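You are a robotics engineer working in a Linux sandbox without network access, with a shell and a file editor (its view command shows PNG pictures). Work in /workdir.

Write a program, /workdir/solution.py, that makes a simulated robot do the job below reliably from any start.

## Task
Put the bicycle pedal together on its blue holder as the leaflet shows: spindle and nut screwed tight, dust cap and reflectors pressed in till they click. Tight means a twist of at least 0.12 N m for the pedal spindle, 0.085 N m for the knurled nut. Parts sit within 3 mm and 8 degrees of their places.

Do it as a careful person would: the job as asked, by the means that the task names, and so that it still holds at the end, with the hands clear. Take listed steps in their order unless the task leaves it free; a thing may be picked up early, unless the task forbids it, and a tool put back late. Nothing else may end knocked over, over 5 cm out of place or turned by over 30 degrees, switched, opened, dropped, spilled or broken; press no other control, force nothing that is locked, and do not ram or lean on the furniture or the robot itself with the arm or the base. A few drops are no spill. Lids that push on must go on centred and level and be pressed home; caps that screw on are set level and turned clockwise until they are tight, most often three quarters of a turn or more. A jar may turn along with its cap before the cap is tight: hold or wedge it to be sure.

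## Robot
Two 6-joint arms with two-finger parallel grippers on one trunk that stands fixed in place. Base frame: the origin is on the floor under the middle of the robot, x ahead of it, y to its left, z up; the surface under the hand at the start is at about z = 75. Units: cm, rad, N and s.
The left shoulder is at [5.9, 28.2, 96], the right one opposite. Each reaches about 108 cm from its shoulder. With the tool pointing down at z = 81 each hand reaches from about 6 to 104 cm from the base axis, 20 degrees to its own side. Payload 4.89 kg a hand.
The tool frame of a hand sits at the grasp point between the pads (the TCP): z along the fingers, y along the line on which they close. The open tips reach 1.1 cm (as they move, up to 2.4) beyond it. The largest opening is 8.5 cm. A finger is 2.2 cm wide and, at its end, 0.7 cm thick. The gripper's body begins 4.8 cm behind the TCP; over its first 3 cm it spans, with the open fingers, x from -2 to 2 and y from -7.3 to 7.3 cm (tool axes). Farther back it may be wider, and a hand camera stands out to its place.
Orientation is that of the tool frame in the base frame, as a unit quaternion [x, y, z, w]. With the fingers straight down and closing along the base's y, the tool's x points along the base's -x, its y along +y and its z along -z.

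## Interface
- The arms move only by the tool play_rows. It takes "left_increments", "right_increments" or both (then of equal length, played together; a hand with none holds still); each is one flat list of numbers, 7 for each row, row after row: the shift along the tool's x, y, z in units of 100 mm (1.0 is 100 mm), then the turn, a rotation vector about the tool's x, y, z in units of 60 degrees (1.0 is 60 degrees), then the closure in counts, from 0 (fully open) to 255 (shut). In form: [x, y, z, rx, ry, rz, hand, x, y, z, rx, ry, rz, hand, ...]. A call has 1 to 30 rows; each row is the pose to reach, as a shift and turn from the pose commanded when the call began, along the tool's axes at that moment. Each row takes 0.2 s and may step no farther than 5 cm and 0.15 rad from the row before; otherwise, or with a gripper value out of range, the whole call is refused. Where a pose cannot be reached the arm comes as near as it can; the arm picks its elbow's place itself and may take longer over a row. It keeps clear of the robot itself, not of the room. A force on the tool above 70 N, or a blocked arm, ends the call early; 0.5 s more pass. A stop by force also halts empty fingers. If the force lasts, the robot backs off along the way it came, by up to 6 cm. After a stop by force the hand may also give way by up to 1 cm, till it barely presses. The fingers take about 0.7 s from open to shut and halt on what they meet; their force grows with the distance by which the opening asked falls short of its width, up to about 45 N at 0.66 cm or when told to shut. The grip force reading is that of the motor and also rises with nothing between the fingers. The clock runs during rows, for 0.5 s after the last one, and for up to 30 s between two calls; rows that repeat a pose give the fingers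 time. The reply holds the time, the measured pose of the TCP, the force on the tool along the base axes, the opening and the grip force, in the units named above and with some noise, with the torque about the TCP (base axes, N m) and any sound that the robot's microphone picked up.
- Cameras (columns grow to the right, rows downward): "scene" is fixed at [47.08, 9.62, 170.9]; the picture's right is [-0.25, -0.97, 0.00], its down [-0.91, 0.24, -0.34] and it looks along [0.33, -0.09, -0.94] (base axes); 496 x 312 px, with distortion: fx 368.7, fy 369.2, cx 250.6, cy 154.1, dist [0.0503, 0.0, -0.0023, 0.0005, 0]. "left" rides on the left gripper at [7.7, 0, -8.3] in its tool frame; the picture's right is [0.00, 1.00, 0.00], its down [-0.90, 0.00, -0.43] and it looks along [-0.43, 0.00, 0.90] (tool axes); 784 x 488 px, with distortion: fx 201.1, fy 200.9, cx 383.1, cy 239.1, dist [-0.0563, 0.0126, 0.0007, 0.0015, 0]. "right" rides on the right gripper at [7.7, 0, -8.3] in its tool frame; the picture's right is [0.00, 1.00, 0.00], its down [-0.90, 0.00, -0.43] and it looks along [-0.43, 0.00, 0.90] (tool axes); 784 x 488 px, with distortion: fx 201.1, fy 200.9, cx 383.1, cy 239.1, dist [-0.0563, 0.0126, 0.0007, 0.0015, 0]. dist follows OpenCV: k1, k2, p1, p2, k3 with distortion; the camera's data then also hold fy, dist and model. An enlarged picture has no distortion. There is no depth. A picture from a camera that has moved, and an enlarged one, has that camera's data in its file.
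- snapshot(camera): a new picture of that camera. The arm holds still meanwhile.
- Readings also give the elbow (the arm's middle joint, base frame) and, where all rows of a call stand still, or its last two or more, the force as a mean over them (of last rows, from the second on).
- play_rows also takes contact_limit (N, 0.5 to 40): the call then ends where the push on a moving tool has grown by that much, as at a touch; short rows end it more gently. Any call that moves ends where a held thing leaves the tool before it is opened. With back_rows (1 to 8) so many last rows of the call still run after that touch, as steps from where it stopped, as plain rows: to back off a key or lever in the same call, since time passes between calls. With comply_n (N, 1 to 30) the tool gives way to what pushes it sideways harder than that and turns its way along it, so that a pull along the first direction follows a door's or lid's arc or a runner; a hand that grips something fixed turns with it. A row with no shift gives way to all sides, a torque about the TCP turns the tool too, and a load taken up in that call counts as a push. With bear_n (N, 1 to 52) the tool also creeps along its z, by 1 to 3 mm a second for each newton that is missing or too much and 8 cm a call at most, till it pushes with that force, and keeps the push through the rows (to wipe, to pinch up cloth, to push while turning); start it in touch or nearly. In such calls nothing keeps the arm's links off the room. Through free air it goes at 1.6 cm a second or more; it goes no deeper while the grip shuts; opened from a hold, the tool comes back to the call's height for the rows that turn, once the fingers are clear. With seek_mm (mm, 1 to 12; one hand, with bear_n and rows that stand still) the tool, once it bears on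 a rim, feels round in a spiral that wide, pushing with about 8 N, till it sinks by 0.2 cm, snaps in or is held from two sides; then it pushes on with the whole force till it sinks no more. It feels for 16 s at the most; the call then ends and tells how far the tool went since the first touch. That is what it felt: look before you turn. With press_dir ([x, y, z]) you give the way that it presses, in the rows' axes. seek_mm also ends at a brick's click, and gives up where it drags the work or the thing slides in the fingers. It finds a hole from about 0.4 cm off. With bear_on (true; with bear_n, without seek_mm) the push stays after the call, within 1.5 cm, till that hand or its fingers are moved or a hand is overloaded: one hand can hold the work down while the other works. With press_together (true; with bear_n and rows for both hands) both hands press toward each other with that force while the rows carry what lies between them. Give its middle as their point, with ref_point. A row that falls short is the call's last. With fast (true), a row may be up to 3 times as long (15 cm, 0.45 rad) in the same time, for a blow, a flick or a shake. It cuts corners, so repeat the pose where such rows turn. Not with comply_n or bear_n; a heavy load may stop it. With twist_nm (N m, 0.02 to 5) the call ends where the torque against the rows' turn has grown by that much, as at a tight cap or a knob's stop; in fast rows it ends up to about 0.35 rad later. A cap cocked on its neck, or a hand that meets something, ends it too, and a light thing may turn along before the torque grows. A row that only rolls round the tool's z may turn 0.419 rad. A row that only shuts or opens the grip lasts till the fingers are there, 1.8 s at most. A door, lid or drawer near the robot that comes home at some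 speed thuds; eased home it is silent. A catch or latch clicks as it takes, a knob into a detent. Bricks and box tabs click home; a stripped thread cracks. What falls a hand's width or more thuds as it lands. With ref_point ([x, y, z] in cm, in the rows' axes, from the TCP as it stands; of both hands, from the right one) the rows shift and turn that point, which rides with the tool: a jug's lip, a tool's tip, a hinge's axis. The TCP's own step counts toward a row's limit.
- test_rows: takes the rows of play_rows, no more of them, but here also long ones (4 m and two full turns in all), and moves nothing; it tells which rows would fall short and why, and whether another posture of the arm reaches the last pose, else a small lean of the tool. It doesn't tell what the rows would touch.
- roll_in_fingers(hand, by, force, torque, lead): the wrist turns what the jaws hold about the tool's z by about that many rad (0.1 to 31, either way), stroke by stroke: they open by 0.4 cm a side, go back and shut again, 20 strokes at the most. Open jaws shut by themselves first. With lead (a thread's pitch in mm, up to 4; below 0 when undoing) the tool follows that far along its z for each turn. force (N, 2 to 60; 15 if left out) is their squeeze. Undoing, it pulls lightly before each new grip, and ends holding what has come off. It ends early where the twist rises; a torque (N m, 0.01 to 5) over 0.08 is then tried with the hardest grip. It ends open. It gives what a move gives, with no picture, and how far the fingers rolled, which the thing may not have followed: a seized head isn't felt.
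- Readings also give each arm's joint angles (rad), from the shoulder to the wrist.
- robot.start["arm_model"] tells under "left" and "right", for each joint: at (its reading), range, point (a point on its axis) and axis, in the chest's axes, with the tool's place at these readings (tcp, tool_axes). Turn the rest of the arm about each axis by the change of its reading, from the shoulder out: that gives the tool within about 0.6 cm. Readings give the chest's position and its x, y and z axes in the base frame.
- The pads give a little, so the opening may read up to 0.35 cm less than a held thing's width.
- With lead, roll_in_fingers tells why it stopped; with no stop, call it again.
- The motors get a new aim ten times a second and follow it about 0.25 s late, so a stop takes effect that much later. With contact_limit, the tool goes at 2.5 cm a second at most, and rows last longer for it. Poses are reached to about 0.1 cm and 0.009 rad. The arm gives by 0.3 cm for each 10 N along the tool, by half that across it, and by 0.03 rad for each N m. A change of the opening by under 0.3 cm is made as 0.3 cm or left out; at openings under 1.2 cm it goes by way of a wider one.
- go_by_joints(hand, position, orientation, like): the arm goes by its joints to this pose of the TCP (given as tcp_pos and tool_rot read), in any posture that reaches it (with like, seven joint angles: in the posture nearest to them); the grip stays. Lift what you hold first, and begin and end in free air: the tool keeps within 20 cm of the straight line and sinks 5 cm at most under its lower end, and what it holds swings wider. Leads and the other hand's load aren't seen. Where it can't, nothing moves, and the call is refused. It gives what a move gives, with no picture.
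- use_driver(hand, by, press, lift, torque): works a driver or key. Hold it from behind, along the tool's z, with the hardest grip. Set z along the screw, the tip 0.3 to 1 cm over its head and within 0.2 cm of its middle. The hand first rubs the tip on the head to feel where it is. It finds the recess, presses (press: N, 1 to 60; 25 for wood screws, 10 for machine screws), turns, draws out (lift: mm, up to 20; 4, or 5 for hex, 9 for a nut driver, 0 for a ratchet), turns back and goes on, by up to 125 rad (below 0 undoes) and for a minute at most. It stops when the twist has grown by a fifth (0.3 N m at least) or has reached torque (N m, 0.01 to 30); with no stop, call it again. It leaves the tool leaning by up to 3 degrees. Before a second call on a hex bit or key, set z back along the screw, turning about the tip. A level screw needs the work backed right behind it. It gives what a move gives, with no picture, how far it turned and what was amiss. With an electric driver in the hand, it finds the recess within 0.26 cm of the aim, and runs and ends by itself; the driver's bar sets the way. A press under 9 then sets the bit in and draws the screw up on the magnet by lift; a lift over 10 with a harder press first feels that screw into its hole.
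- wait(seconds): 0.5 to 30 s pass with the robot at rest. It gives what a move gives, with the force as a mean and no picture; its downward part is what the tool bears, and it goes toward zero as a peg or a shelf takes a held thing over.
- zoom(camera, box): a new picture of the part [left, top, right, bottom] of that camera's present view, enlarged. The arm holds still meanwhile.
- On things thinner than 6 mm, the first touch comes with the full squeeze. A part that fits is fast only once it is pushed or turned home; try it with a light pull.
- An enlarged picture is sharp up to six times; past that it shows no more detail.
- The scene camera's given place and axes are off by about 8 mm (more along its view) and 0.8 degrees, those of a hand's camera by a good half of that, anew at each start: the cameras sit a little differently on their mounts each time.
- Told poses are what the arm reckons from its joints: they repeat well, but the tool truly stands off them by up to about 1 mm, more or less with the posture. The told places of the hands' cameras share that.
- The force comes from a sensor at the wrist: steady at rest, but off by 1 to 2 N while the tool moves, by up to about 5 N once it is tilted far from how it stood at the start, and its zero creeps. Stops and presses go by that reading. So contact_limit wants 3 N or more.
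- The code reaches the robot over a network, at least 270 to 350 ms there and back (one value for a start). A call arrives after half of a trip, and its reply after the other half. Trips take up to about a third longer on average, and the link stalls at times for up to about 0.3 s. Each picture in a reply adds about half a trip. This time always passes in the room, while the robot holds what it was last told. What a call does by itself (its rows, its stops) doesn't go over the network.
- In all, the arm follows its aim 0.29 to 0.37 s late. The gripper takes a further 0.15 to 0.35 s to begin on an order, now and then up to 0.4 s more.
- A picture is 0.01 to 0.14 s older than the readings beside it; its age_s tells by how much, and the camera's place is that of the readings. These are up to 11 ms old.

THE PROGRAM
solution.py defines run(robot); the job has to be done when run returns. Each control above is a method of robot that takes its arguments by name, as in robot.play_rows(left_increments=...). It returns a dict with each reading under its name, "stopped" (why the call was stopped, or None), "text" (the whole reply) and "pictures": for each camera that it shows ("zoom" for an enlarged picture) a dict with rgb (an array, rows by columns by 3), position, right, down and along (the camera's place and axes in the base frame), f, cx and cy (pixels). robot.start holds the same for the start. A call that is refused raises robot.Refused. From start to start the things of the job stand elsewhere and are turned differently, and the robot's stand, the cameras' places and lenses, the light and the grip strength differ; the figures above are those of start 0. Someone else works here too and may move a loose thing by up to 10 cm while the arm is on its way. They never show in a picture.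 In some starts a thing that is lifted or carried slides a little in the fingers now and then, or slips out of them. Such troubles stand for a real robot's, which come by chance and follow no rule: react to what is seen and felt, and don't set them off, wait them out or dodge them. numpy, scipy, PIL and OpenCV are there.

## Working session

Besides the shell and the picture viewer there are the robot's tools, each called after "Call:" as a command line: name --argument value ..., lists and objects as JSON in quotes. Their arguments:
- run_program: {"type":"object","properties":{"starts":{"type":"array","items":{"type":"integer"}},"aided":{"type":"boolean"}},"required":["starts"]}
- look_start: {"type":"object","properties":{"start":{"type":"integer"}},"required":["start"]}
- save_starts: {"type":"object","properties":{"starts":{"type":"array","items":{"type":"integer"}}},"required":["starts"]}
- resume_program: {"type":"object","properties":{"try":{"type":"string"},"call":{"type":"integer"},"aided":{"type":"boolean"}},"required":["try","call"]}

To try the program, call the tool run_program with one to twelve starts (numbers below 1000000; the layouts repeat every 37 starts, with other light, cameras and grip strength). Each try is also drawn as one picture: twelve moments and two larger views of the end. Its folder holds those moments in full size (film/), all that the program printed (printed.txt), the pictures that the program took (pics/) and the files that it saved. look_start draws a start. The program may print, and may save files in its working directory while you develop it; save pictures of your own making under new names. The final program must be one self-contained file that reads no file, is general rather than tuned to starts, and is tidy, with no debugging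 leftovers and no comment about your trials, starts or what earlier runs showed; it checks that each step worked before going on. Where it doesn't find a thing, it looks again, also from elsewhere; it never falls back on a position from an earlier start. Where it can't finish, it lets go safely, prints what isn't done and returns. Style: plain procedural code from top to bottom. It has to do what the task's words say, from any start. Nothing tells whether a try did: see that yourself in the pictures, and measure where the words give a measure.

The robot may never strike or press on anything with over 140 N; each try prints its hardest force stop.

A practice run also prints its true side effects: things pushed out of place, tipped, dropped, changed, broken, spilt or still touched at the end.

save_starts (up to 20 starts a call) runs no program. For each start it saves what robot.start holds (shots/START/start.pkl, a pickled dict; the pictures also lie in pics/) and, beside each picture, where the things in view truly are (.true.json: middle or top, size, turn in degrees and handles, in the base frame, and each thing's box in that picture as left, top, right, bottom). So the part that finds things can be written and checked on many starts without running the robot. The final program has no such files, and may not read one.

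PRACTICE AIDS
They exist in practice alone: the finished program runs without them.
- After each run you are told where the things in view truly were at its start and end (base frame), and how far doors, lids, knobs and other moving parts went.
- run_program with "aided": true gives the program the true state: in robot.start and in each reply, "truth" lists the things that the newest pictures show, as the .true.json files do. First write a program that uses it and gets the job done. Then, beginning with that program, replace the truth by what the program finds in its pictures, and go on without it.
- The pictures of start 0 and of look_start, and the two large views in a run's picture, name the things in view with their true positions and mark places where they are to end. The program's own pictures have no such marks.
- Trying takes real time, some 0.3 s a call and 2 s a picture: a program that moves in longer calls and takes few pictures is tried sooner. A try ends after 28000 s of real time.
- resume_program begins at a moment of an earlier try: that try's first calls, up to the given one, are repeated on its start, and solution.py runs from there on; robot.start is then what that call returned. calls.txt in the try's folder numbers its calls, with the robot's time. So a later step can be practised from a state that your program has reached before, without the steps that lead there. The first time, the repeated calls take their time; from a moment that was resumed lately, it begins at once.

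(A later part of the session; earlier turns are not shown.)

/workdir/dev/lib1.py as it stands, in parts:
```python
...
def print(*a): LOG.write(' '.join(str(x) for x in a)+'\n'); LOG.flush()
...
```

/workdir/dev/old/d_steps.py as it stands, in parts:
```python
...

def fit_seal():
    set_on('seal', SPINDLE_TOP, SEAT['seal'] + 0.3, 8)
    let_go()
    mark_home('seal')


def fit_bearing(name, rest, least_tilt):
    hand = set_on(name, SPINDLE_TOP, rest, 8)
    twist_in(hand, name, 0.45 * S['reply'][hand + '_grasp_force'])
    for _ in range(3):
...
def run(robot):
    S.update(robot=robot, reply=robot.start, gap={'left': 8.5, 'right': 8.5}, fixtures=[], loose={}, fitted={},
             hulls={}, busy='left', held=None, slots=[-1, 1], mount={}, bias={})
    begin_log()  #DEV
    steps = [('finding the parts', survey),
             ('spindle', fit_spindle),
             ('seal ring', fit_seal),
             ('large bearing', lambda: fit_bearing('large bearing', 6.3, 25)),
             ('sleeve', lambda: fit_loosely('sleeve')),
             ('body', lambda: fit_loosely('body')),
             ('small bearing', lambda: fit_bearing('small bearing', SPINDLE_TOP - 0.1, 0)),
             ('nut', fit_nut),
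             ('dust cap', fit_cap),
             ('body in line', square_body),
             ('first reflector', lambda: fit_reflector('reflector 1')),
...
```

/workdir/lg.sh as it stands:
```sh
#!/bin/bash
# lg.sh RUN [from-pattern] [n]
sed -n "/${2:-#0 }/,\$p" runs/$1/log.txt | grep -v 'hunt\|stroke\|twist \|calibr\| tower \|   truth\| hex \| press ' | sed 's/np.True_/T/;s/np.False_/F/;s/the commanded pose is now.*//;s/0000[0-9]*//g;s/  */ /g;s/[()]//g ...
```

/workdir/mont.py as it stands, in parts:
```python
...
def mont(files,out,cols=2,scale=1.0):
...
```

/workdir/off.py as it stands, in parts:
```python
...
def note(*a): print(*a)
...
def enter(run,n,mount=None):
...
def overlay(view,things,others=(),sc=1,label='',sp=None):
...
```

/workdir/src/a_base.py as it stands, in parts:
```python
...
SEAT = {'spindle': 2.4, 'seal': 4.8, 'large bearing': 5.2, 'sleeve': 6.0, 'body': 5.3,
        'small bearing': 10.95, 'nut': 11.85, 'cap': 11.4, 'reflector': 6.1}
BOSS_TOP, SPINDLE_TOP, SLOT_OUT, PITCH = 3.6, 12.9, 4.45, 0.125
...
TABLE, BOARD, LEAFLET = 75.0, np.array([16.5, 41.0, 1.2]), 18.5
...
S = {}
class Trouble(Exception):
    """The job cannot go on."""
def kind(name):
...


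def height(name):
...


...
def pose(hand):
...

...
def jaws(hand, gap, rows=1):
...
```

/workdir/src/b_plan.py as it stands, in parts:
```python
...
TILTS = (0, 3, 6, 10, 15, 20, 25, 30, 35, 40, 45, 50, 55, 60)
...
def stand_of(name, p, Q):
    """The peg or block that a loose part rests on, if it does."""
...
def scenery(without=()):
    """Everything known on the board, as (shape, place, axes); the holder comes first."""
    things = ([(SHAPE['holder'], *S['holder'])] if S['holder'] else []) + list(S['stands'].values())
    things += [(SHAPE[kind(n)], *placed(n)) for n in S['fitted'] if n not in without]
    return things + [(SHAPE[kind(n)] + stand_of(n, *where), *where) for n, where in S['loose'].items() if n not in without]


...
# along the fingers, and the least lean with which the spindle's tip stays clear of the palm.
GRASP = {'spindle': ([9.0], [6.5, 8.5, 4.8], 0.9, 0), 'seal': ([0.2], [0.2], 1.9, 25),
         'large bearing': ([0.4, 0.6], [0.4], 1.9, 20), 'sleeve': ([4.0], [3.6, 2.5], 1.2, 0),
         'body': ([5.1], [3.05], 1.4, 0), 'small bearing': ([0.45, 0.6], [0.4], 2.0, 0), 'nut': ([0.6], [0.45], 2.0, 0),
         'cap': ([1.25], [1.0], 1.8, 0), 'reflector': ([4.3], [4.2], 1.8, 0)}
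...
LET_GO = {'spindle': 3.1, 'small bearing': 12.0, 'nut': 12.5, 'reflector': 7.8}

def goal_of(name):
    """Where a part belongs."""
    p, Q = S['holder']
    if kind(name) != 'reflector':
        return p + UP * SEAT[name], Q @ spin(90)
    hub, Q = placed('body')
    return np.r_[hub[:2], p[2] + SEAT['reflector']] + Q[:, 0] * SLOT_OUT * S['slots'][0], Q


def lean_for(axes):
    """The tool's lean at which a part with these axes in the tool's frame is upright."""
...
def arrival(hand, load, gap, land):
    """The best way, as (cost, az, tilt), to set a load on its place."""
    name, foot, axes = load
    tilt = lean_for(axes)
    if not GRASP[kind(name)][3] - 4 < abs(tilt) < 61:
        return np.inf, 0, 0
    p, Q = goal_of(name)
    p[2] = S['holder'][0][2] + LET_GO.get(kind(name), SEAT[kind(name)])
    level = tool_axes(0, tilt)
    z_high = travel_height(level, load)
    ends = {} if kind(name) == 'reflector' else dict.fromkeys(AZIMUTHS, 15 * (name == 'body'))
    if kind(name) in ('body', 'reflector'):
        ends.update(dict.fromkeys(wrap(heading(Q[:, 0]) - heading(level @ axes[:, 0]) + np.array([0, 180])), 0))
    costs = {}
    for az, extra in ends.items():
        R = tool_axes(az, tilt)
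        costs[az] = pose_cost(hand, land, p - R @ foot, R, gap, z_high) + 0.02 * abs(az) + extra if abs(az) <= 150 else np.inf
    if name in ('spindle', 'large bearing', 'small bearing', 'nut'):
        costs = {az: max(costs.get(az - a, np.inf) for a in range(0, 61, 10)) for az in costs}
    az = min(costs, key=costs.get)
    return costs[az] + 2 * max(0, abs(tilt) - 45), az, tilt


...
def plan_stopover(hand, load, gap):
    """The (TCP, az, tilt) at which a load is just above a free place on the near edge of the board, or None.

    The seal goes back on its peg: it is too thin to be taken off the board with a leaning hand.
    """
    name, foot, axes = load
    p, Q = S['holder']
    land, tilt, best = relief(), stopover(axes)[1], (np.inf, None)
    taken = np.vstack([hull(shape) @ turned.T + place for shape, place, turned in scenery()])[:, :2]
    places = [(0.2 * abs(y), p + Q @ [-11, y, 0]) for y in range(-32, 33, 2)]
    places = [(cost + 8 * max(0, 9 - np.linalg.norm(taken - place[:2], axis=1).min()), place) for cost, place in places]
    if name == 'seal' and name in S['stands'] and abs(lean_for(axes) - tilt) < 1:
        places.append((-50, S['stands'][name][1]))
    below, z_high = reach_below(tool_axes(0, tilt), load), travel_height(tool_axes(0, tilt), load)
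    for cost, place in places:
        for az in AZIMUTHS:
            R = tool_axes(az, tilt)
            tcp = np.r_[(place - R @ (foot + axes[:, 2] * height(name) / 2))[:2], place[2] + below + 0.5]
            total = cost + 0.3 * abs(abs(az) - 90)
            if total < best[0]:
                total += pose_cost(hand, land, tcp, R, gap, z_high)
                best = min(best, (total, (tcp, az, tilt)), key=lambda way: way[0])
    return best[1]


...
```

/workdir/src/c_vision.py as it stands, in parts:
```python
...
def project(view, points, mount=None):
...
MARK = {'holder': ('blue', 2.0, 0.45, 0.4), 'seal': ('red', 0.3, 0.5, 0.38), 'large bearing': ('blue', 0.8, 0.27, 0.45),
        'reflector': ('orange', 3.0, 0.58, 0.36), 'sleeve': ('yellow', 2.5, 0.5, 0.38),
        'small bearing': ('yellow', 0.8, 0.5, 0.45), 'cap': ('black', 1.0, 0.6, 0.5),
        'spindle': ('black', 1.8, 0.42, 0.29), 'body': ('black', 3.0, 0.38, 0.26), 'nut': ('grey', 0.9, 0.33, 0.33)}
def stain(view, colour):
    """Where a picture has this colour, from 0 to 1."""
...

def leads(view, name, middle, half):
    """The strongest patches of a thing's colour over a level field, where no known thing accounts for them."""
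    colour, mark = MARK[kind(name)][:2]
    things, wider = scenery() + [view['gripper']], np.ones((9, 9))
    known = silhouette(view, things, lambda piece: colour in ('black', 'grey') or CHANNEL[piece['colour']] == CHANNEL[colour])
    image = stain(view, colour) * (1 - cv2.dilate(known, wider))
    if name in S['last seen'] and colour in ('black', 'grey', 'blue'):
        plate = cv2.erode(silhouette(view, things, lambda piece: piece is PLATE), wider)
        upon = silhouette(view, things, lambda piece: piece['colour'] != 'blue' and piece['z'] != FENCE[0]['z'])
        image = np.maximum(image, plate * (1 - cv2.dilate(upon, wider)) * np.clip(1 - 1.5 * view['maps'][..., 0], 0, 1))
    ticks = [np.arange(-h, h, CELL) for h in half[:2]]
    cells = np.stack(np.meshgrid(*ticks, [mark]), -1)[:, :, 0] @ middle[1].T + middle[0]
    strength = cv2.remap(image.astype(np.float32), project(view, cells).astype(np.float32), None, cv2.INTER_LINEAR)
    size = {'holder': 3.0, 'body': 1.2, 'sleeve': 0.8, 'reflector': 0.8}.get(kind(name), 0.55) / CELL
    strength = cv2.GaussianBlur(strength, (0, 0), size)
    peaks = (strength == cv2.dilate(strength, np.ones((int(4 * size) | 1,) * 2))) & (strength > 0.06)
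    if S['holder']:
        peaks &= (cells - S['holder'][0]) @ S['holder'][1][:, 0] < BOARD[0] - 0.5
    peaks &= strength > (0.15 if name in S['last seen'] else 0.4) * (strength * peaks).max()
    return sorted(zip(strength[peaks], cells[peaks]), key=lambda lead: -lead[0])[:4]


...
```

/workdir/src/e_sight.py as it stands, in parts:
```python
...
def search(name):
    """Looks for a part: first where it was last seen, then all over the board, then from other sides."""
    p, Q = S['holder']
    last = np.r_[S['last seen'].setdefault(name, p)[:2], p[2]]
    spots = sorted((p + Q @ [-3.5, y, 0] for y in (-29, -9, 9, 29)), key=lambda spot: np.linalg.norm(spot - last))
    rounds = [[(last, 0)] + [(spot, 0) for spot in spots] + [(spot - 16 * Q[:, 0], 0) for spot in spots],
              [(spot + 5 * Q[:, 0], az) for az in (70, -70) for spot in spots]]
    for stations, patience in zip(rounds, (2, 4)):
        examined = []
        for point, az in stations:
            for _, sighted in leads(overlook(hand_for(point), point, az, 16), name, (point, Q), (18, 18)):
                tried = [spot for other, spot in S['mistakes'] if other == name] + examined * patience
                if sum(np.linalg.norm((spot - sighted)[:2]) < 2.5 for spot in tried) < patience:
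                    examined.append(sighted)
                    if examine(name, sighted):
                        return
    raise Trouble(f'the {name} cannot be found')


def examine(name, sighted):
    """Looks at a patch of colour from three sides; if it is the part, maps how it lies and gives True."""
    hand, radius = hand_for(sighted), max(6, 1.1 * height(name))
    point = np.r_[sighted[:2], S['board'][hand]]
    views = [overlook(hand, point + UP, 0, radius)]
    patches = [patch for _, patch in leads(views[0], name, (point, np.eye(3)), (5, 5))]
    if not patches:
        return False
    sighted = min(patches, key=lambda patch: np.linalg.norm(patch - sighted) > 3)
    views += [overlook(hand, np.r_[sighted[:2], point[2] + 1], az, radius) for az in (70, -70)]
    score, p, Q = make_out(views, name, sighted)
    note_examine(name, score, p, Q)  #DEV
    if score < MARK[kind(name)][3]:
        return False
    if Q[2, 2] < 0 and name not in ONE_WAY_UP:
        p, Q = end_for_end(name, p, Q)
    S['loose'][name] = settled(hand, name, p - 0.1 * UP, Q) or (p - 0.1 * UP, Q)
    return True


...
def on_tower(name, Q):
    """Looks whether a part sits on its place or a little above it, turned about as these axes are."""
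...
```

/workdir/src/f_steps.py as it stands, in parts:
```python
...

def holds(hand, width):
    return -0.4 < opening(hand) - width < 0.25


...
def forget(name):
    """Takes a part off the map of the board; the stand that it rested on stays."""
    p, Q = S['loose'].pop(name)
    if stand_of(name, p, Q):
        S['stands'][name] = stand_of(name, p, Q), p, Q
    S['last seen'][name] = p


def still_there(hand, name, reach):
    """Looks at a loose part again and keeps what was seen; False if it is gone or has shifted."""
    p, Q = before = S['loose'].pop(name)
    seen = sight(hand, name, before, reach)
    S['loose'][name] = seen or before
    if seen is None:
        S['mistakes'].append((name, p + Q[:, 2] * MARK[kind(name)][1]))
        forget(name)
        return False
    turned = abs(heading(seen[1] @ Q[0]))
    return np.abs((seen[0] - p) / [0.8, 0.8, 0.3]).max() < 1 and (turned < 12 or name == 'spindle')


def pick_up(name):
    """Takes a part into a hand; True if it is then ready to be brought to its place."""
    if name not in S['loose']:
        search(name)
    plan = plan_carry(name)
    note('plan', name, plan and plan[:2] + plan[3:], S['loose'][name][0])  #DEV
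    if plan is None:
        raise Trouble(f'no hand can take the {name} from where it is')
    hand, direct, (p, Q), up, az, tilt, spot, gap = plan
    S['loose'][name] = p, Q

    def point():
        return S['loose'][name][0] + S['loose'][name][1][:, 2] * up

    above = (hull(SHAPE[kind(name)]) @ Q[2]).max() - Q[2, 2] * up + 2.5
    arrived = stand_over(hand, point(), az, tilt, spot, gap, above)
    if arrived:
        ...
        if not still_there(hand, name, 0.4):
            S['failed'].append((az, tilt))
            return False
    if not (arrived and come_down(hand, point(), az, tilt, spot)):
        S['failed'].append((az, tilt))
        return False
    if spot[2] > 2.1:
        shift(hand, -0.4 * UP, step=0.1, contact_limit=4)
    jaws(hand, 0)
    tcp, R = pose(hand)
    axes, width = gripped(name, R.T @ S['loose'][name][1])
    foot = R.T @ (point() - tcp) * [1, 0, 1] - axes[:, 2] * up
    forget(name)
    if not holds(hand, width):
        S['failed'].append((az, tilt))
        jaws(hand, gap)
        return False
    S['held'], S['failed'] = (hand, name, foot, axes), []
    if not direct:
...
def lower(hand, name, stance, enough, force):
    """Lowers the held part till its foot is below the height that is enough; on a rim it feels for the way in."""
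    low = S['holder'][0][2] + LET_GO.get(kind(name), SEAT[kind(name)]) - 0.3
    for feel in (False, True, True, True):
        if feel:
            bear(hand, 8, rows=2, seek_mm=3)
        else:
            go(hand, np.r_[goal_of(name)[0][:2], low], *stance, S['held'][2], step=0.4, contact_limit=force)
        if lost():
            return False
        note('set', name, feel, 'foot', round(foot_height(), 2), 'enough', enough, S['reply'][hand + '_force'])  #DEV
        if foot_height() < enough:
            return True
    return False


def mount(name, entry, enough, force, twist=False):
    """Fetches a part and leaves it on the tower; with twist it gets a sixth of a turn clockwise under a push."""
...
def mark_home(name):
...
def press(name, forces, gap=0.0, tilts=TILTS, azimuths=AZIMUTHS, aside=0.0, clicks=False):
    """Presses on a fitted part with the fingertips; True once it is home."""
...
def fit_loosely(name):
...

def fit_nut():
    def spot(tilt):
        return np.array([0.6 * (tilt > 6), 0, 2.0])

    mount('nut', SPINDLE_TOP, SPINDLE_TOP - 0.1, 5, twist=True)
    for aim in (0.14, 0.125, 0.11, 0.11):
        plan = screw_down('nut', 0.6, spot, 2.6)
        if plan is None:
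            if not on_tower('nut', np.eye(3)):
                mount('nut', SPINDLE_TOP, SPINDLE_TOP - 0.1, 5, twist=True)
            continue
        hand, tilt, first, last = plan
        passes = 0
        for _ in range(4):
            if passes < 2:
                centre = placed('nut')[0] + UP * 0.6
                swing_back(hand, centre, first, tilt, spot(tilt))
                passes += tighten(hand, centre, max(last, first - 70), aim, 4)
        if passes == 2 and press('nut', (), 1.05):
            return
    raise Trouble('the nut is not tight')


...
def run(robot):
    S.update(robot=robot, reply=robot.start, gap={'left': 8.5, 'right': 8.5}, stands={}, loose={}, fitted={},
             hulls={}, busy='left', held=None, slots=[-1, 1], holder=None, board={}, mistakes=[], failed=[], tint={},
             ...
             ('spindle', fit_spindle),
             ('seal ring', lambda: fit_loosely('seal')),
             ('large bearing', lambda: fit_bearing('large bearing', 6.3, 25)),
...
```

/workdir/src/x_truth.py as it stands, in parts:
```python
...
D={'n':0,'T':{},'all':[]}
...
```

View /workdir/dev/m.png

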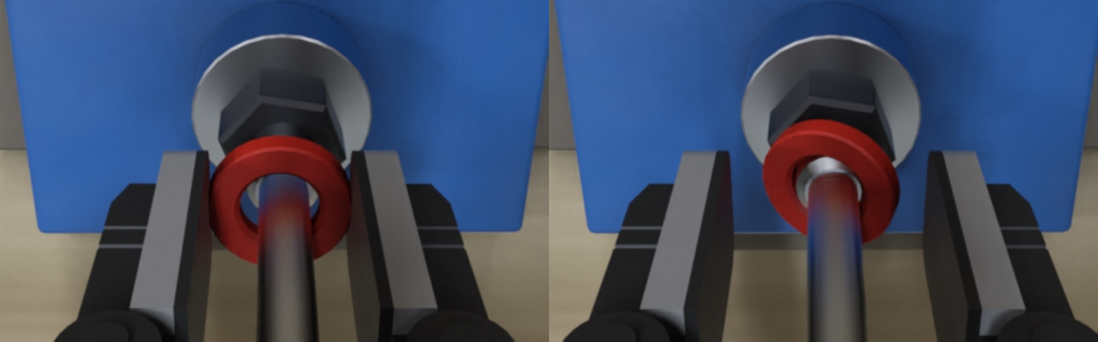

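```bash
cd /workdir && python3 - <<'EOF'
import re
def sub(f,a,b,n=1):
    s=open(f).read(); assert s.count(a)>=1,(f,a); assert n!=1 or s.count(a)==1,(f,a,s.count(a)); open(f,'w').write(s.replace(a,b))
B,F,E,C='src/b_plan.py','src/f_steps.py','src/e_sight.py','src/c_vision.py'
sub(B,"'seal': ([0.2], [0.2], 1.9, 25),","'seal': ([0.2, 0.36], [0.2], 1.9, 0),")
sub(B,'''def goal_of(name):''','''def let_go_height(name, tilt):
    """An upright hand cannot take the seal all the way down, as the spindle's tip meets its palm."""
    return 6.4 if name == 'seal' and abs(tilt) < 22 else LET_GO.get(kind(name), SEAT[kind(name)])


def goal_of(name):''')
sub(B,'''    if not GRASP[kind(name)][3] - 4 < abs(tilt) < 61:
        return np.inf, 0, 0
    p, Q = goal_of(name)
    p[2] = S['holder'][0][2] + LET_GO.get(kind(name), SEAT[kind(name)])
''','''    if not GRASP[kind(name)][3] - 4 < abs(tilt) < 61:
        return np.inf, 0, 0
    p, Q = goal_of(name)
    p[2] = S['holder'][0][2] + let_go_height(name, tilt)
''')
sub(B,'''    return costs[az] + 2 * max(0, abs(tilt) - 45), az, tilt''','''    drops = let_go_height(name, tilt) > let_go_height(name, 45)
    return costs[az] + 2 * max(0, abs(tilt) - 45) + 45 * drops, az, tilt''')
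sub(B,'''    """The (TCP, az, tilt) at which a load is just above a free place on the near edge of the board, or None.

    The seal goes back on its peg: it is too thin to be taken off the board with a leaning hand.
    """
''','''    """The (TCP, az, tilt) at which a load is just above a free place on the near edge of the board, or None."""
''')
sub(B,'''    if name == 'seal' and name in S['stands'] and abs(lean_for(axes) - tilt) < 1:
        places.append((-50, S['stands'][name][1]))
''','')
sub(B,"list(S['stands'].values())","S['stands']")
sub(F,"S['stands'][name] = stand_of(name, p, Q), p, Q","S['stands'].append((stand_of(name, p, Q), p, Q))")
sub(F,"stands={}","stands=[]")
sub(F,'''    jaws(hand, 0)
    tcp, R = pose(hand)
    axes, width''','''    jaws(hand, SOFT_GAP if name == 'seal' and not stand_of(name, *S['loose'][name]) else 0)
    tcp, R = pose(hand)
    axes, width''')
sub(F,'''def holds(hand, width):''','''# Without its peg inside, the rubber seal only stays round if the jaws stop at this gap.
SOFT_GAP = 2.05


def holds(hand, width):''')
sub(F,'''    low = S['holder'][0][2] + LET_GO.get(kind(name), SEAT[kind(name)]) - 0.3
''','''    low = S['holder'][0][2] + let_go_height(name, stance[1]) - 0.3
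    enough = max(enough, let_go_height(name, stance[1]) + 0.3)
''')
sub(F,'''def fit_nut():''','''def fit_seal():
    mount('seal', SPINDLE_TOP, SEAT['seal'] + 0.35, 8)
    hangs = S['fitted']['seal'][0][2] > SEAT['seal'] + 0.3
    if hangs and not any(press('seal', (10,), 1.5, TILTS[6:]) for _ in range(3)):
        raise Trouble('the seal does not go down the spindle')
    mark_home('seal')


def fit_nut():''')
sub(F,"('seal ring', lambda: fit_loosely('seal')),","('seal ring', fit_seal),")
EOF
sed -i "s/S.get('fixtures') and S.pop.*/S['stands']=list(S['stands'].values()) if isinstance(S['stands'],dict) else S['stands']/" resume.py
cat > src/z_exp.py <<'EOF'

def exp():
    S['loose'].pop('seal',None); S['gap']['left']=3.1
    note('on tower',on_tower('seal',np.eye(3)),S['fitted'].get('seal'))
    note('press',press('seal', (10,), 1.5, TILTS[6:]))
D['then']=lambda steps:[('exp',exp)]
EOF
python3 resume.py 030_start55 179 z_exp.py 213; tail -5 runs/032_start55/calls.txt
```

```text
1831 ../solution.py
seal ring ['gap', 'stands', 'loose', 'fitted', 'busy', 'held', 'slots', 'holder', 'board', 'mistakes', 'failed', 'tint', 'mount', 'last seen']
224 471.4 s play_rows
225 471.7 s zoom
226 472.3 s snapshot
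227 474.0 s play_rows
228 478.4 s play_rows
```

Call:
resume_program --try "032_start55" --call 225 --aided true

```text
start 55: the program ran to its end; ended at 494 s after 12 calls; force stops 0; side effects: none; picture: runs/033_start55/film.png
truly, at the start (base frame, cm): seal ring middle [78.0, 21.0, 77.4], turned -90.0 degrees; large bearing middle [87.0, 28.0, 77.4], turned -90.0 degrees; spacer sleeve middle [92.6, 13.0, 78.7], turned 12.0 degrees; pedal body middle [86.6, -18.0, 79.2], turned -56.0 degrees; small bearing middle [78.0, -14.0, 77.4], turned -90.0 degrees; pedal spindle middle [87.0, 14.0, 82.0], turned -90.0 degrees; knurled nut middle [78.0, -22.0, 77.2], turned -90.0 degrees; dust cap middle [74.7, -39.3, 77.2], turned -98.0 degrees; pedal reflector middle [87.5, -31.0, 79.1], turned -90.0 degrees; pedal reflector middle [92.5, -31.0, 79.1], turned -90.0 degrees; pedal holder middle [84.0, -1.0, 78.0], turned -90.0 degrees; pedal project board middle [84.0, -1.0, 76.7], turned -90.0 degrees
truly, at the end (base frame, cm): seal ring middle [84.0, -1.0, 81.2], turned -8.0 degrees; large bearing middle [87.0, 28.0, 77.4], turned -90.0 degrees; spacer sleeve middle [92.6, 13.0, 78.7], turned 12.0 degrees; pedal body middle [86.6, -18.0, 79.2], turned -56.0 degrees; small bearing middle [78.0, -14.0, 77.4], turned -90.0 degrees; pedal spindle middle [84.0, -1.0, 83.9], turned -70.0 degrees; knurled nut middle [78.0, -22.0, 77.2], turned -90.0 degrees; dust cap middle [74.7, -39.3, 77.2], turned -98.0 degrees; pedal reflector middle [87.5, -31.0, 79.1], turned -90.0 degrees; pedal reflector middle [92.5, -31.0, 79.1], turned -90.0 degrees
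The pedal is assembled.
```

```bash
cd /workdir && R=$(ls -d runs/*_start55 | tail -1) && cat $R/moves.txt | cut -c1-200 | head -24
```

```text
#179 t=472 ===== exp
#180 t=473.5 l n=3  p=[84.05 -1.21 92.74] az=-0.3 tilt=-0.0 F=[0.1, 0.0, -0.4] M=[0.0, 0.02, 0.01] w=3.12 g=0.0 
#181 t=474 fitted seal 0.58 [ 0.12 -0.    5.32] -0.0 seal:[84.0, -1.1, 81.9] z81.2 y-8 t21
#181 t=474 on tower True (([0.  , 0.  , 5.32]), ([[ 1.  , -0.01,  0.  ],       [ 0.01,  1.  ,  0.  ],       [ 0.  ,  0.  ,  1.  ]]))
#182 t=475.9 l n=4  p=[83.97 -1.04 93.77] az=0.1 tilt=25.0 F=[0.1, 2.5, 0.1] M=[-0.3, 0.04, -0.13] w=1.51 g=0.1 
#183 t=477.1 l n=1  p=[83.87 -1.19 93.73] az=0.1 tilt=24.8 F=[0.2, 2.5, 0.0] M=[-0.31, 0.06, -0.12] w=1.51 g=0.0 
#184 t=481.5 l n=17 {'contact_limit': 8} p=[83.93 -1.14 85.41] az=-0.3 tilt=25.2 F=[0.3, 2.7, 0.2] M=[-0.33, 0.09, -0.13] w=1.51 g=0.2 
#185 t=482.9 l n=5 {'contact_limit': 5} p=[83.92 -1.12 85.23] az=-0.3 tilt=25.1 F=[0.3, 2.5, 0.2] M=[-0.31, 0.08, -0.13] w=1.51 g=0.1 ["stopped in row 3 (left hand): the force on the tool changed by a
#186 t=485.5 l n=8 {'bear_n': 10} p=[83.93 -1.15 84.11] az=-0.2 tilt=25.2 F=[-3.1, 1.6, 10.9] M=[-0.24, 0.17, -0.08] w=1.51 g=0.5 
#186 t=486 press seal 10 0.0 False
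#186 t=486 pressed seal ('left', (0.0), 25) 0.0 False
#187 t=486.6 l n=1  p=[83.94 -1.11 85.02] az=-0.3 tilt=25.1 F=[0.5, 2.4, -0.1] M=[-0.29, 0.09, -0.13] w=1.51 g=0.1 
#188 t=487.8 l n=1  p=[83.92 -1.13 85.65] az=-0.3 tilt=25.0 F=[0.3, 2.5, 0.1] M=[-0.31, 0.07, -0.14] w=1.51 g=0.1 
#188 t=488 press True
#189 t=488    truth seal:[84.0, -1.0, 81.2] z81.0 y-8 t0 | spindle:[84.0, -1.0, 83.9] z78.6 y-70 t0 | holder:[84.0, -1.0, 78.0] z76.2 y-90 t0
#190 t=489.9 l n=3  p=[83.95 -1.1  92.95] az=-0.3 tilt=25.0 F=[0.1, 2.3, -0.1] M=[-0.27, 0.04, -0.12] w=1.51 g=0.1 
#191 t=494.0 l n=16  p=[44.82 47.81 99.73] az=0.4 tilt=10.6 F=[0.2, 0.6, 0.0] M=[-0.07, 0.04, 0.0] w=1.51 g=0.0 
```

```bash
cd /workdir && cat off.py; ./lg.sh 030_start74 'DROP' 14; ls runs/030_start74/*.pkl | tail -22 | xargs -n1 basename | tr '\n' ' '
```

```text
# offline harness
import sys,glob,time,pickle
sys.path.insert(0,'/workdir')
from vw import load
from mont import mont
exec(''.join(open('/workdir/src/'+f).read() for f in ('a_base.py','b_plan.py','c_vision.py','d_move.py','e_sight.py','f_steps.py')))
np.set_printoptions(precision=2, suppress=True, linewidth=220)
NAMES={'seal ring':'seal','spacer sleeve':'sleeve','pedal body':'body','pedal spindle':'spindle','knurled nut':'nut','dust cap':'cap','pedal reflector':'reflector','pedal holder':'holder'}
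D={}
def note(*a): print(*a)
def index(run): return [(int(f.split('/')[-1][1:5]),f.split('/')[-1][6:-4]) for f in sorted(glob.glob(f'/workdir/runs/{run}/v*.pkl'))]
def enter(run,n,mount=None):
    d=load(run,n); S.update(d['state']); S.update(hulls={},fixtures=S.get('fixtures') or [],mistakes=[]); S.setdefault('board',{'left':76.2,'right':76.2}); S['failed']=[]; 'stands' in d['state'] or S.pop('stands',0); S.setdefault('stands',{('seal' if abs(f[0][0]['z'][0]+1)<.01 else i):f for i,f in enumerate(S.get('fixtures') or []) if hull([pc.update(prism(pc['corners'],*pc['z'],pc['colour'])) or pc for pc in f[0]]).max()<12})
    h=d['hand']; S['reply']={h+'_tcp_pos':d['pose'][0],h+'_tool_rot':Rotation.from_matrix(d['pose'][1]).as_quat(),h+'_grip_width':d['width']}
    if mount is not None: S['mount']=mount
    elif not S['mount']: S['mount']={'left':np.zeros(6),'right':np.zeros(6)}
    if 'tint' not in d['state'] and D.get('tintrun')!=run:
        D['tintrun']=run; S['tint']={}; S['last seen']={}
        for m,t in index(run)[:16]:
            if t=='overlook':
                e=load(run,m); wood=np.median(e['pic']['rgb'].reshape(-1,3),axis=0)+1
                S['tint'].setdefault(e['hand'],np.clip([1.07,1,0.87]/(wood/wood[1]),0.88,1.12))
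    d['view']=view_of(h,d['pic']); return d
def truths(d,name): return [t for t in d['truth'] if NAMES.get(t['name'],t['name'])==kind(name)]
def overlay(view,things,others=(),sc=1,label='',sp=None):
    im=cv2.resize((255*(view['rgb'][...,::-1]/255.)**0.8).astype(np.uint8),None,fx=sc,fy=sc,interpolation=cv2.INTER_CUBIC)
    if things:
        e=outline(view,things,list(others),sp or 6*pixel_size(view,things[0][1]))
        for (u,v),s in zip(project(view,e['points']),e['sign']): cv2.circle(im,(int(round((u+.5)*sc-.5)),int(round((v+.5)*sc-.5))),1,(255,0,255) if s else (0,255,0),-1)
    im=im[::-1,::-1].copy(); cv2.putText(im,label,(5,22),0,0.7,(255,255,0),2); return im
def cal(run,tag='cal'):
    out={}; M={'left':np.zeros(6),'right':np.zeros(6)}
    for h in SIDE:
        ds=[d for d in (enter(run,n,M) for n,t in index(run) if t in tag.split(',')) if d['hand']==h]
        S['holder']=ds[0]['state']['holder']; t0=time.time()
        ok=calibrate(h,[d['view'] for d in ds]); out[h]=(S['holder'],ds)
    return M,out
def note_hunt(name,found):
    for sc,p,Q in sorted(found[1:],key=lambda f:-f[0])[:2]: print('  hunt',name,round(sc,2),p-S['holder'][0],Q[2,2].round(1),round(heading(Q[:,0])))
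def note_sight(*a): pass
def note_held(*a): print('held',a[:4])
def true_brief(*a): return ''
def brief(*a): return ''
def true_of(*a): return None
#53 t=117 DROP spindle [ 1.24 6.1 16.99]
#54 t=118 LOST spindle
#55 t=118 fitted spindle 0.15 [0.14 0.12 2.7 ] 108.8 spindle:[85.1, 9.3, 83.5] z78.2 y-88 t0
#60 t=124 fitted spindle 0.17 [0.06 0.03 2.81] 138.9 spindle:[85.1, 9.2, 83.4] z78.2 y-88 t0
#68 t=139 examine spindle 0.17 [ 7.33 -17.63 0.12] tilt 44 leans err [ 9.24, -20.7 , -3.22], 0
#74 t=168 examine spindle 0.21 [16.22 -1.84 0.32] tilt 84 leans err [17.45, -2.35, -6.26], 0
#80 t=205 examine spindle 0.28 [17.31 5.59 0.16] tilt 95 err [17.02, 5.54, -7.43], 0
#86 t=243 examine spindle 0.31 [17.11 3.89 1.04] tilt 93 err [15.79, -6.51, -6.32], 0
#86 t=243 plan spindle None [101.18 7.89 77.37]
#86 t=243 STOPPED no hand can take the spindle from where it is
v0036_gauge.pkl v0038_gauge.pkl v0040_gauge.pkl v0042_gauge.pkl v0046_sight.pkl v0049_sight.pkl v0055_on_tower.pkl v0059_sight_tower.pkl v0060_on_tower.pkl v0062_overlook.pkl v0064_overlook.pkl v0066_overlook.pkl v0068_overlook.pkl v0070_overlook.pkl v0072_overlook.pkl v0074_overlook.pkl v0076_overlook.pkl v0078_overlook.pkl v0080_overlook.pkl v0082_overlook.pkl v0084_overlook.pkl v0086_overlook.pkl 
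```

```bash
cd /workdir && sed -i "s/S.update(hulls={},fixtures=S.get('fixtures') or \[\],mistakes=\[\]); /S.update(hulls={},mistakes=[]); /; s/'stands' in d\['state'\] or S.pop.*/S['stands']=list(S['stands'].values()) if isinstance(S.get('stands'),dict) else S.get('stands') or []/" off.py && cat > t16.py <<'EOF'
from off import *
ims=[]
for n in (62,64,70):
    d=enter('030_start74',n); v=d['view']
    L=leads(v,'spindle',S['holder'],(18,18))
    im=overlay(v,[])[::-1,::-1].copy()
    for s,p in L:
        u=project(v,p); cv2.circle(im,tuple(int(x) for x in u),12,(0,0,255),1); print(n,round(s,2),p-S['holder'][0])
    ims+=[im,cv2.cvtColor((255*stain(v,'black')).astype(np.uint8),cv2.COLOR_GRAY2BGR)]
mont(ims,'dev/m.png',2,0.9)
EOF
python3 t16.py
```

```text
62 0.44 [  5.46 -15.76   1.8 ]
62 0.39 [15.76  4.96  1.8 ]
62 0.36 [15.77  7.96  1.8 ]
62 0.29 [15.5   0.96  1.8 ]
64 0.53 [15.49 -3.79  1.8 ]
64 0.47 [15.75 -1.29  1.8 ]
64 0.39 [ 15.72 -13.04   1.8 ]
64 0.24 [15.26  5.46  1.8 ]
70 0.3 [ 5.29 15.24  1.8 ]
70 0.18 [15.55 17.71  1.8 ]
70 0.18 [5.25 1.74 1.8 ]
70 0.13 [ 5.25 -1.26  1.8 ]
```

View /workdir/dev/m.png

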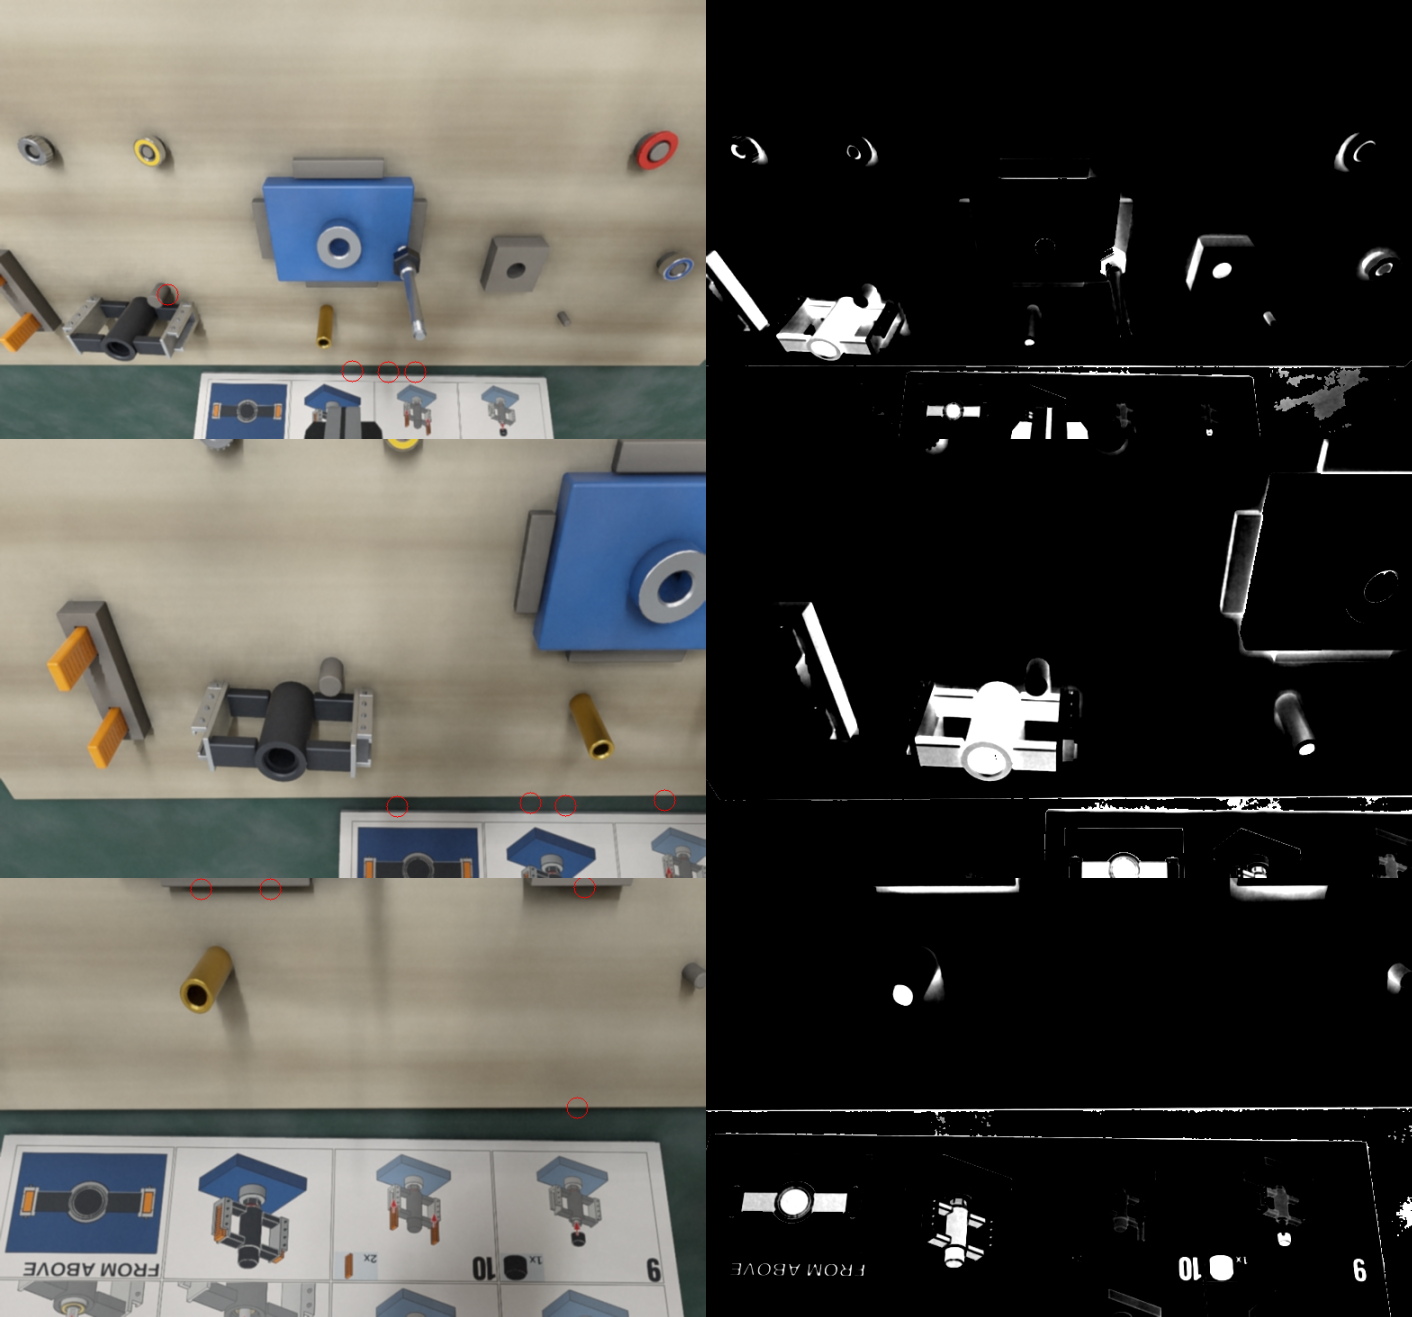

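```bash
cd /workdir && cat > sub.py <<'EOF'
def sub(f,a,b,n=1):
    s=open(f).read(); assert s.count(a)>=1,(f,a); assert n!=1 or s.count(a)==1,(f,a,s.count(a)); open(f,'w').write(s.replace(a,b))
A,B,C,M,E,F=['/workdir/src/'+x for x in ('a_base.py','b_plan.py','c_vision.py','d_move.py','e_sight.py','f_steps.py')]
EOF
python3 - <<'EOF'
from sub import *
sub(C,'''    size = {'holder': 3.0,''','''    if S['holder']:
        strength *= before_back_edge(cells) > 0.3 + 0.9 * mark * (colour in ('black', 'grey'))
    size = {'holder': 3.0,''')
sub(C,'''    if S['holder']:
        peaks &= (cells - S['holder'][0]) @ S['holder'][1][:, 0] < BOARD[0] - 0.5
''','')
sub(C,'''def leads(view''','''def before_back_edge(points):
    """How far points lie before the board's back edge; the leaflet behind it shows pictures of the parts."""
    return BOARD[0] - (points - S['holder'][0]) @ S['holder'][1][:, 0]


def leads(view''')
sub(E,'''    if score < MARK[kind(name)][3]:
        return False
    if Q[2, 2] < 0''','''    if score < MARK[kind(name)][3] or before_back_edge(p + Q[:, 2] * height(name) / 2) < 1:
        return False
    if Q[2, 2] < 0''')
sub(E,"raise Trouble(f'the {name} cannot be found')","raise Trouble(f'the {name} is nowhere to be seen where a hand could take it')")
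sub(F,'''def still_there(hand, name, reach):''','''def doubt(name):
    """Takes a part off the map where it seemed to be, so that it is looked for anew."""
    p, Q = S['loose'][name]
    S['mistakes'].append((name, p + Q[:, 2] * MARK[kind(name)][1]))
    forget(name)


def still_there(hand, name, reach):''')
sub(F,'''        S['mistakes'].append((name, p + Q[:, 2] * MARK[kind(name)][1]))
        forget(name)
        return False
    turned''','''        doubt(name)
        return False
    turned''')
sub(F,'''        raise Trouble(f'no hand can take the {name} from where it is')
''','''        doubt(name)
        return False
''')
EOF
python3 t16.py
cat >> src/z_slip.py <<'EOF'
EOF
(cat src/z_slip.py; echo "D['drop']=[n for n in PARTS if n!='spindle']") > src/z_slip2.py; ./build.sh dev z_slip2.py
```

```text
62 0.44 [  5.46 -15.76   1.8 ]
62 0.2 [2.26 4.99 1.8 ]
62 0.2 [2.77 6.24 1.8 ]
64 0.15 [  5.46 -16.26   1.8 ]
70 0.3 [ 5.29 15.24  1.8 ]
70 0.18 [5.25 1.74 1.8 ]
70 0.13 [ 5.25 -1.26  1.8 ]
70 0.11 [ 9.   -0.77  1.8 ]
1844 ../solution.py
```

Call:
run_program --starts '[54,55,56,75]' --aided true

```text
start 54: the program ran to its end; ended at 953 s after 474 calls; force stops 0; side effects: none; picture: runs/034_start54/film.png
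truly, at the start (base frame, cm): seal ring middle [78.0, 26.0, 77.4], turned -90.0 degrees; large bearing middle [87.0, 33.0, 77.4], turned -90.0 degrees; spacer sleeve middle [96.1, 15.2, 78.7], turned 170.0 degrees; pedal body middle [94.1, -6.0, 79.2], turned -179.0 degrees; small bearing middle [78.0, -9.0, 77.4], turned -90.0 degrees; pedal spindle middle [87.0, 19.0, 82.0], turned -90.0 degrees; knurled nut middle [78.0, -17.0, 77.2], turned -90.0 degrees; dust cap middle [75.8, -29.8, 77.2], turned -36.0 degrees; pedal reflector middle [87.5, -26.0, 79.1], turned -90.0 degrees; pedal reflector middle [92.5, -26.0, 79.1], turned -90.0 degrees
truly, at the end (base frame, cm): pedal body middle [84.0, 3.9, 84.5], turned -91.0 degrees; small bearing middle [84.0, 4.0, 87.5], turned -132.0 degrees; pedal spindle middle [84.0, 4.0, 83.9], turned -58.0 degrees; knurled nut middle [79.0, -13.8, 76.6], turned -92.0 degrees; dust cap middle [75.8, -29.8, 77.2], turned -36.0 degrees; pedal reflector middle [87.5, -26.0, 79.1], turned -90.0 degrees; pedal reflector middle [92.5, -26.0, 79.1], turned -90.0 degrees
Stopped: the nut is not tight. Not done: nut, dust cap, body in line, first reflector, second reflector, last check of the body.

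start 55: the program ran to its end; ended at 413 s after 208 calls; force stops 0; side effects: none; picture: runs/034_start55/film.png
truly, at the start (base frame, cm): seal ring middle [78.0, 21.0, 77.4], turned -90.0 degrees; large bearing middle [87.0, 28.0, 77.4], turned -90.0 degrees; spacer sleeve middle [92.6, 13.0, 78.7], turned 12.0 degrees; pedal body middle [86.6, -18.0, 79.2], turned -56.0 degrees; small bearing middle [78.0, -14.0, 77.4], turned -90.0 degrees; pedal spindle middle [87.0, 14.0, 82.0], turned -90.0 degrees; knurled nut middle [78.0, -22.0, 77.2], turned -90.0 degrees; dust cap middle [74.7, -39.3, 77.2], turned -98.0 degrees; pedal reflector middle [87.5, -31.0, 79.1], turned -90.0 degrees; pedal reflector middle [92.5, -31.0, 79.1], turned -90.0 degrees; pedal holder middle [84.0, -1.0, 78.0], turned -90.0 degrees; pedal project board middle [84.0, -1.0, 76.7], turned -90.0 degrees
truly, at the end (base frame, cm): seal ring middle [84.1, -1.2, 81.9], turned 78.0 degrees; large bearing middle [87.0, 28.0, 77.4], turned -90.0 degrees; spacer sleeve middle [92.6, 13.0, 78.7], turned 12.0 degrees; pedal body middle [86.6, -18.0, 79.2], turned -56.0 degrees; small bearing middle [78.0, -14.0, 77.4], turned -90.0 degrees; pedal spindle middle [84.0, -1.1, 83.9], turned -78.0 degrees; knurled nut middle [78.0, -22.0, 77.2], turned -90.0 degrees; dust cap middle [74.7, -39.3, 77.2], turned -98.0 degrees; pedal reflector middle [87.5, -31.0, 79.1], turned -90.0 degrees; pedal reflector middle [92.5, -31.0, 79.1], turned -90.0 degrees
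Stopped: the seal does not go down the spindle. Not done: seal ring, large bearing, sleeve, body, small bearing, nut, dust cap, body in line, first reflector, second reflector, last check of the body.

start 56: the program ran to its end; ended at 1952 s after 657 calls; force stops 0; side effects: none; picture: runs/034_start56/film.png
truly, at the start (base frame, cm): seal ring middle [83.0, 26.0, 77.4], turned -90.0 degrees; large bearing middle [92.0, 33.0, 77.4], turned -90.0 degrees; spacer sleeve middle [88.8, 23.5, 78.7], turned -33.0 degrees; pedal body middle [96.1, -8.9, 79.2], turned -5.0 degrees; small bearing middle [83.0, -9.0, 77.4], turned -90.0 degrees; pedal spindle middle [92.0, 19.0, 82.0], turned -90.0 degrees; knurled nut middle [83.0, -17.0, 77.2], turned -90.0 degrees; dust cap middle [75.6, -31.4, 77.2], turned 84.0 degrees; pedal reflector middle [92.5, -26.0, 79.1], turned -90.0 degrees; pedal reflector middle [97.5, -26.0, 79.1], turned -90.0 degrees; pedal holder middle [89.0, 4.0, 78.0], turned -90.0 degrees; pedal project board middle [89.0, 4.0, 76.7], turned -90.0 degrees
truly, at the end (base frame, cm): seal ring middle [89.0, 4.0, 81.2], turned -173.0 degrees; large bearing middle [91.0, 22.4, 76.6], turned 91.0 degrees; spacer sleeve middle [88.8, 23.5, 78.7], turned -33.0 degrees; pedal body middle [96.1, -8.9, 79.2], turned -5.0 degrees; small bearing middle [83.0, -9.0, 77.4], turned -90.0 degrees; pedal spindle middle [88.9, 4.0, 83.9], turned -76.0 degrees; knurled nut middle [83.0, -17.0, 77.2], turned -90.0 degrees; dust cap middle [75.6, -31.4, 77.2], turned 84.0 degrees; pedal reflector middle [92.5, -26.0, 79.1], turned -90.0 degrees; pedal reflector middle [97.5, -26.0, 79.1], turned -90.0 degrees
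truly, parts that move: garage door second panel turns from -150 (shut) to 150 (open) degrees: -0 at the start, -0 to -0 on the way, -0 at the end
Stopped: the large bearing is nowhere to be seen where a hand could take it. Not done: large bearing, sleeve, body, small bearing, nut, dust cap, body in line, first reflector, second reflector, last check of the body.

start 75: the program ran to its end; ended at 1006 s after 489 calls; force stops 0; side effects: none; picture: runs/034_start75/film.png
truly, at the start (base frame, cm): seal ring middle [83.0, 31.0, 77.4], turned -90.0 degrees; large bearing middle [92.0, 38.0, 77.4], turned -90.0 degrees; spacer sleeve middle [84.3, 27.7, 78.7], turned 144.0 degrees; pedal body middle [92.6, -12.3, 79.2], turned 86.0 degrees; small bearing middle [83.0, -4.0, 77.4], turned -90.0 degrees; pedal spindle middle [92.0, 24.0, 82.0], turned -90.0 degrees; knurled nut middle [83.0, -12.0, 77.2], turned -90.0 degrees; dust cap middle [74.1, -4.9, 77.2], turned -22.0 degrees; pedal reflector middle [92.5, -21.0, 79.1], turned -90.0 degrees; pedal reflector middle [97.5, -21.0, 79.1], turned -90.0 degrees; pedal holder middle [89.0, 9.0, 78.0], turned -90.0 degrees; pedal project board middle [89.0, 9.0, 76.7], turned -90.0 degrees
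truly, at the end (base frame, cm): pedal body middle [89.1, 9.0, 84.5], turned 173.0 degrees; small bearing middle [89.1, 9.0, 87.5], turned -78.0 degrees; pedal spindle middle [89.1, 9.0, 83.9], turned -76.0 degrees; knurled nut middle [87.2, 1.1, 76.6], turned -90.0 degrees; dust cap middle [74.1, -4.9, 77.2], turned -22.0 degrees; pedal reflector middle [92.5, -21.0, 79.1], turned -90.0 degrees; pedal reflector middle [97.5, -21.0, 79.1], turned -90.0 degrees
Stopped: the nut is not tight. Not done: nut, dust cap, body in line, first reflector, second reflector, last check of the body.
```

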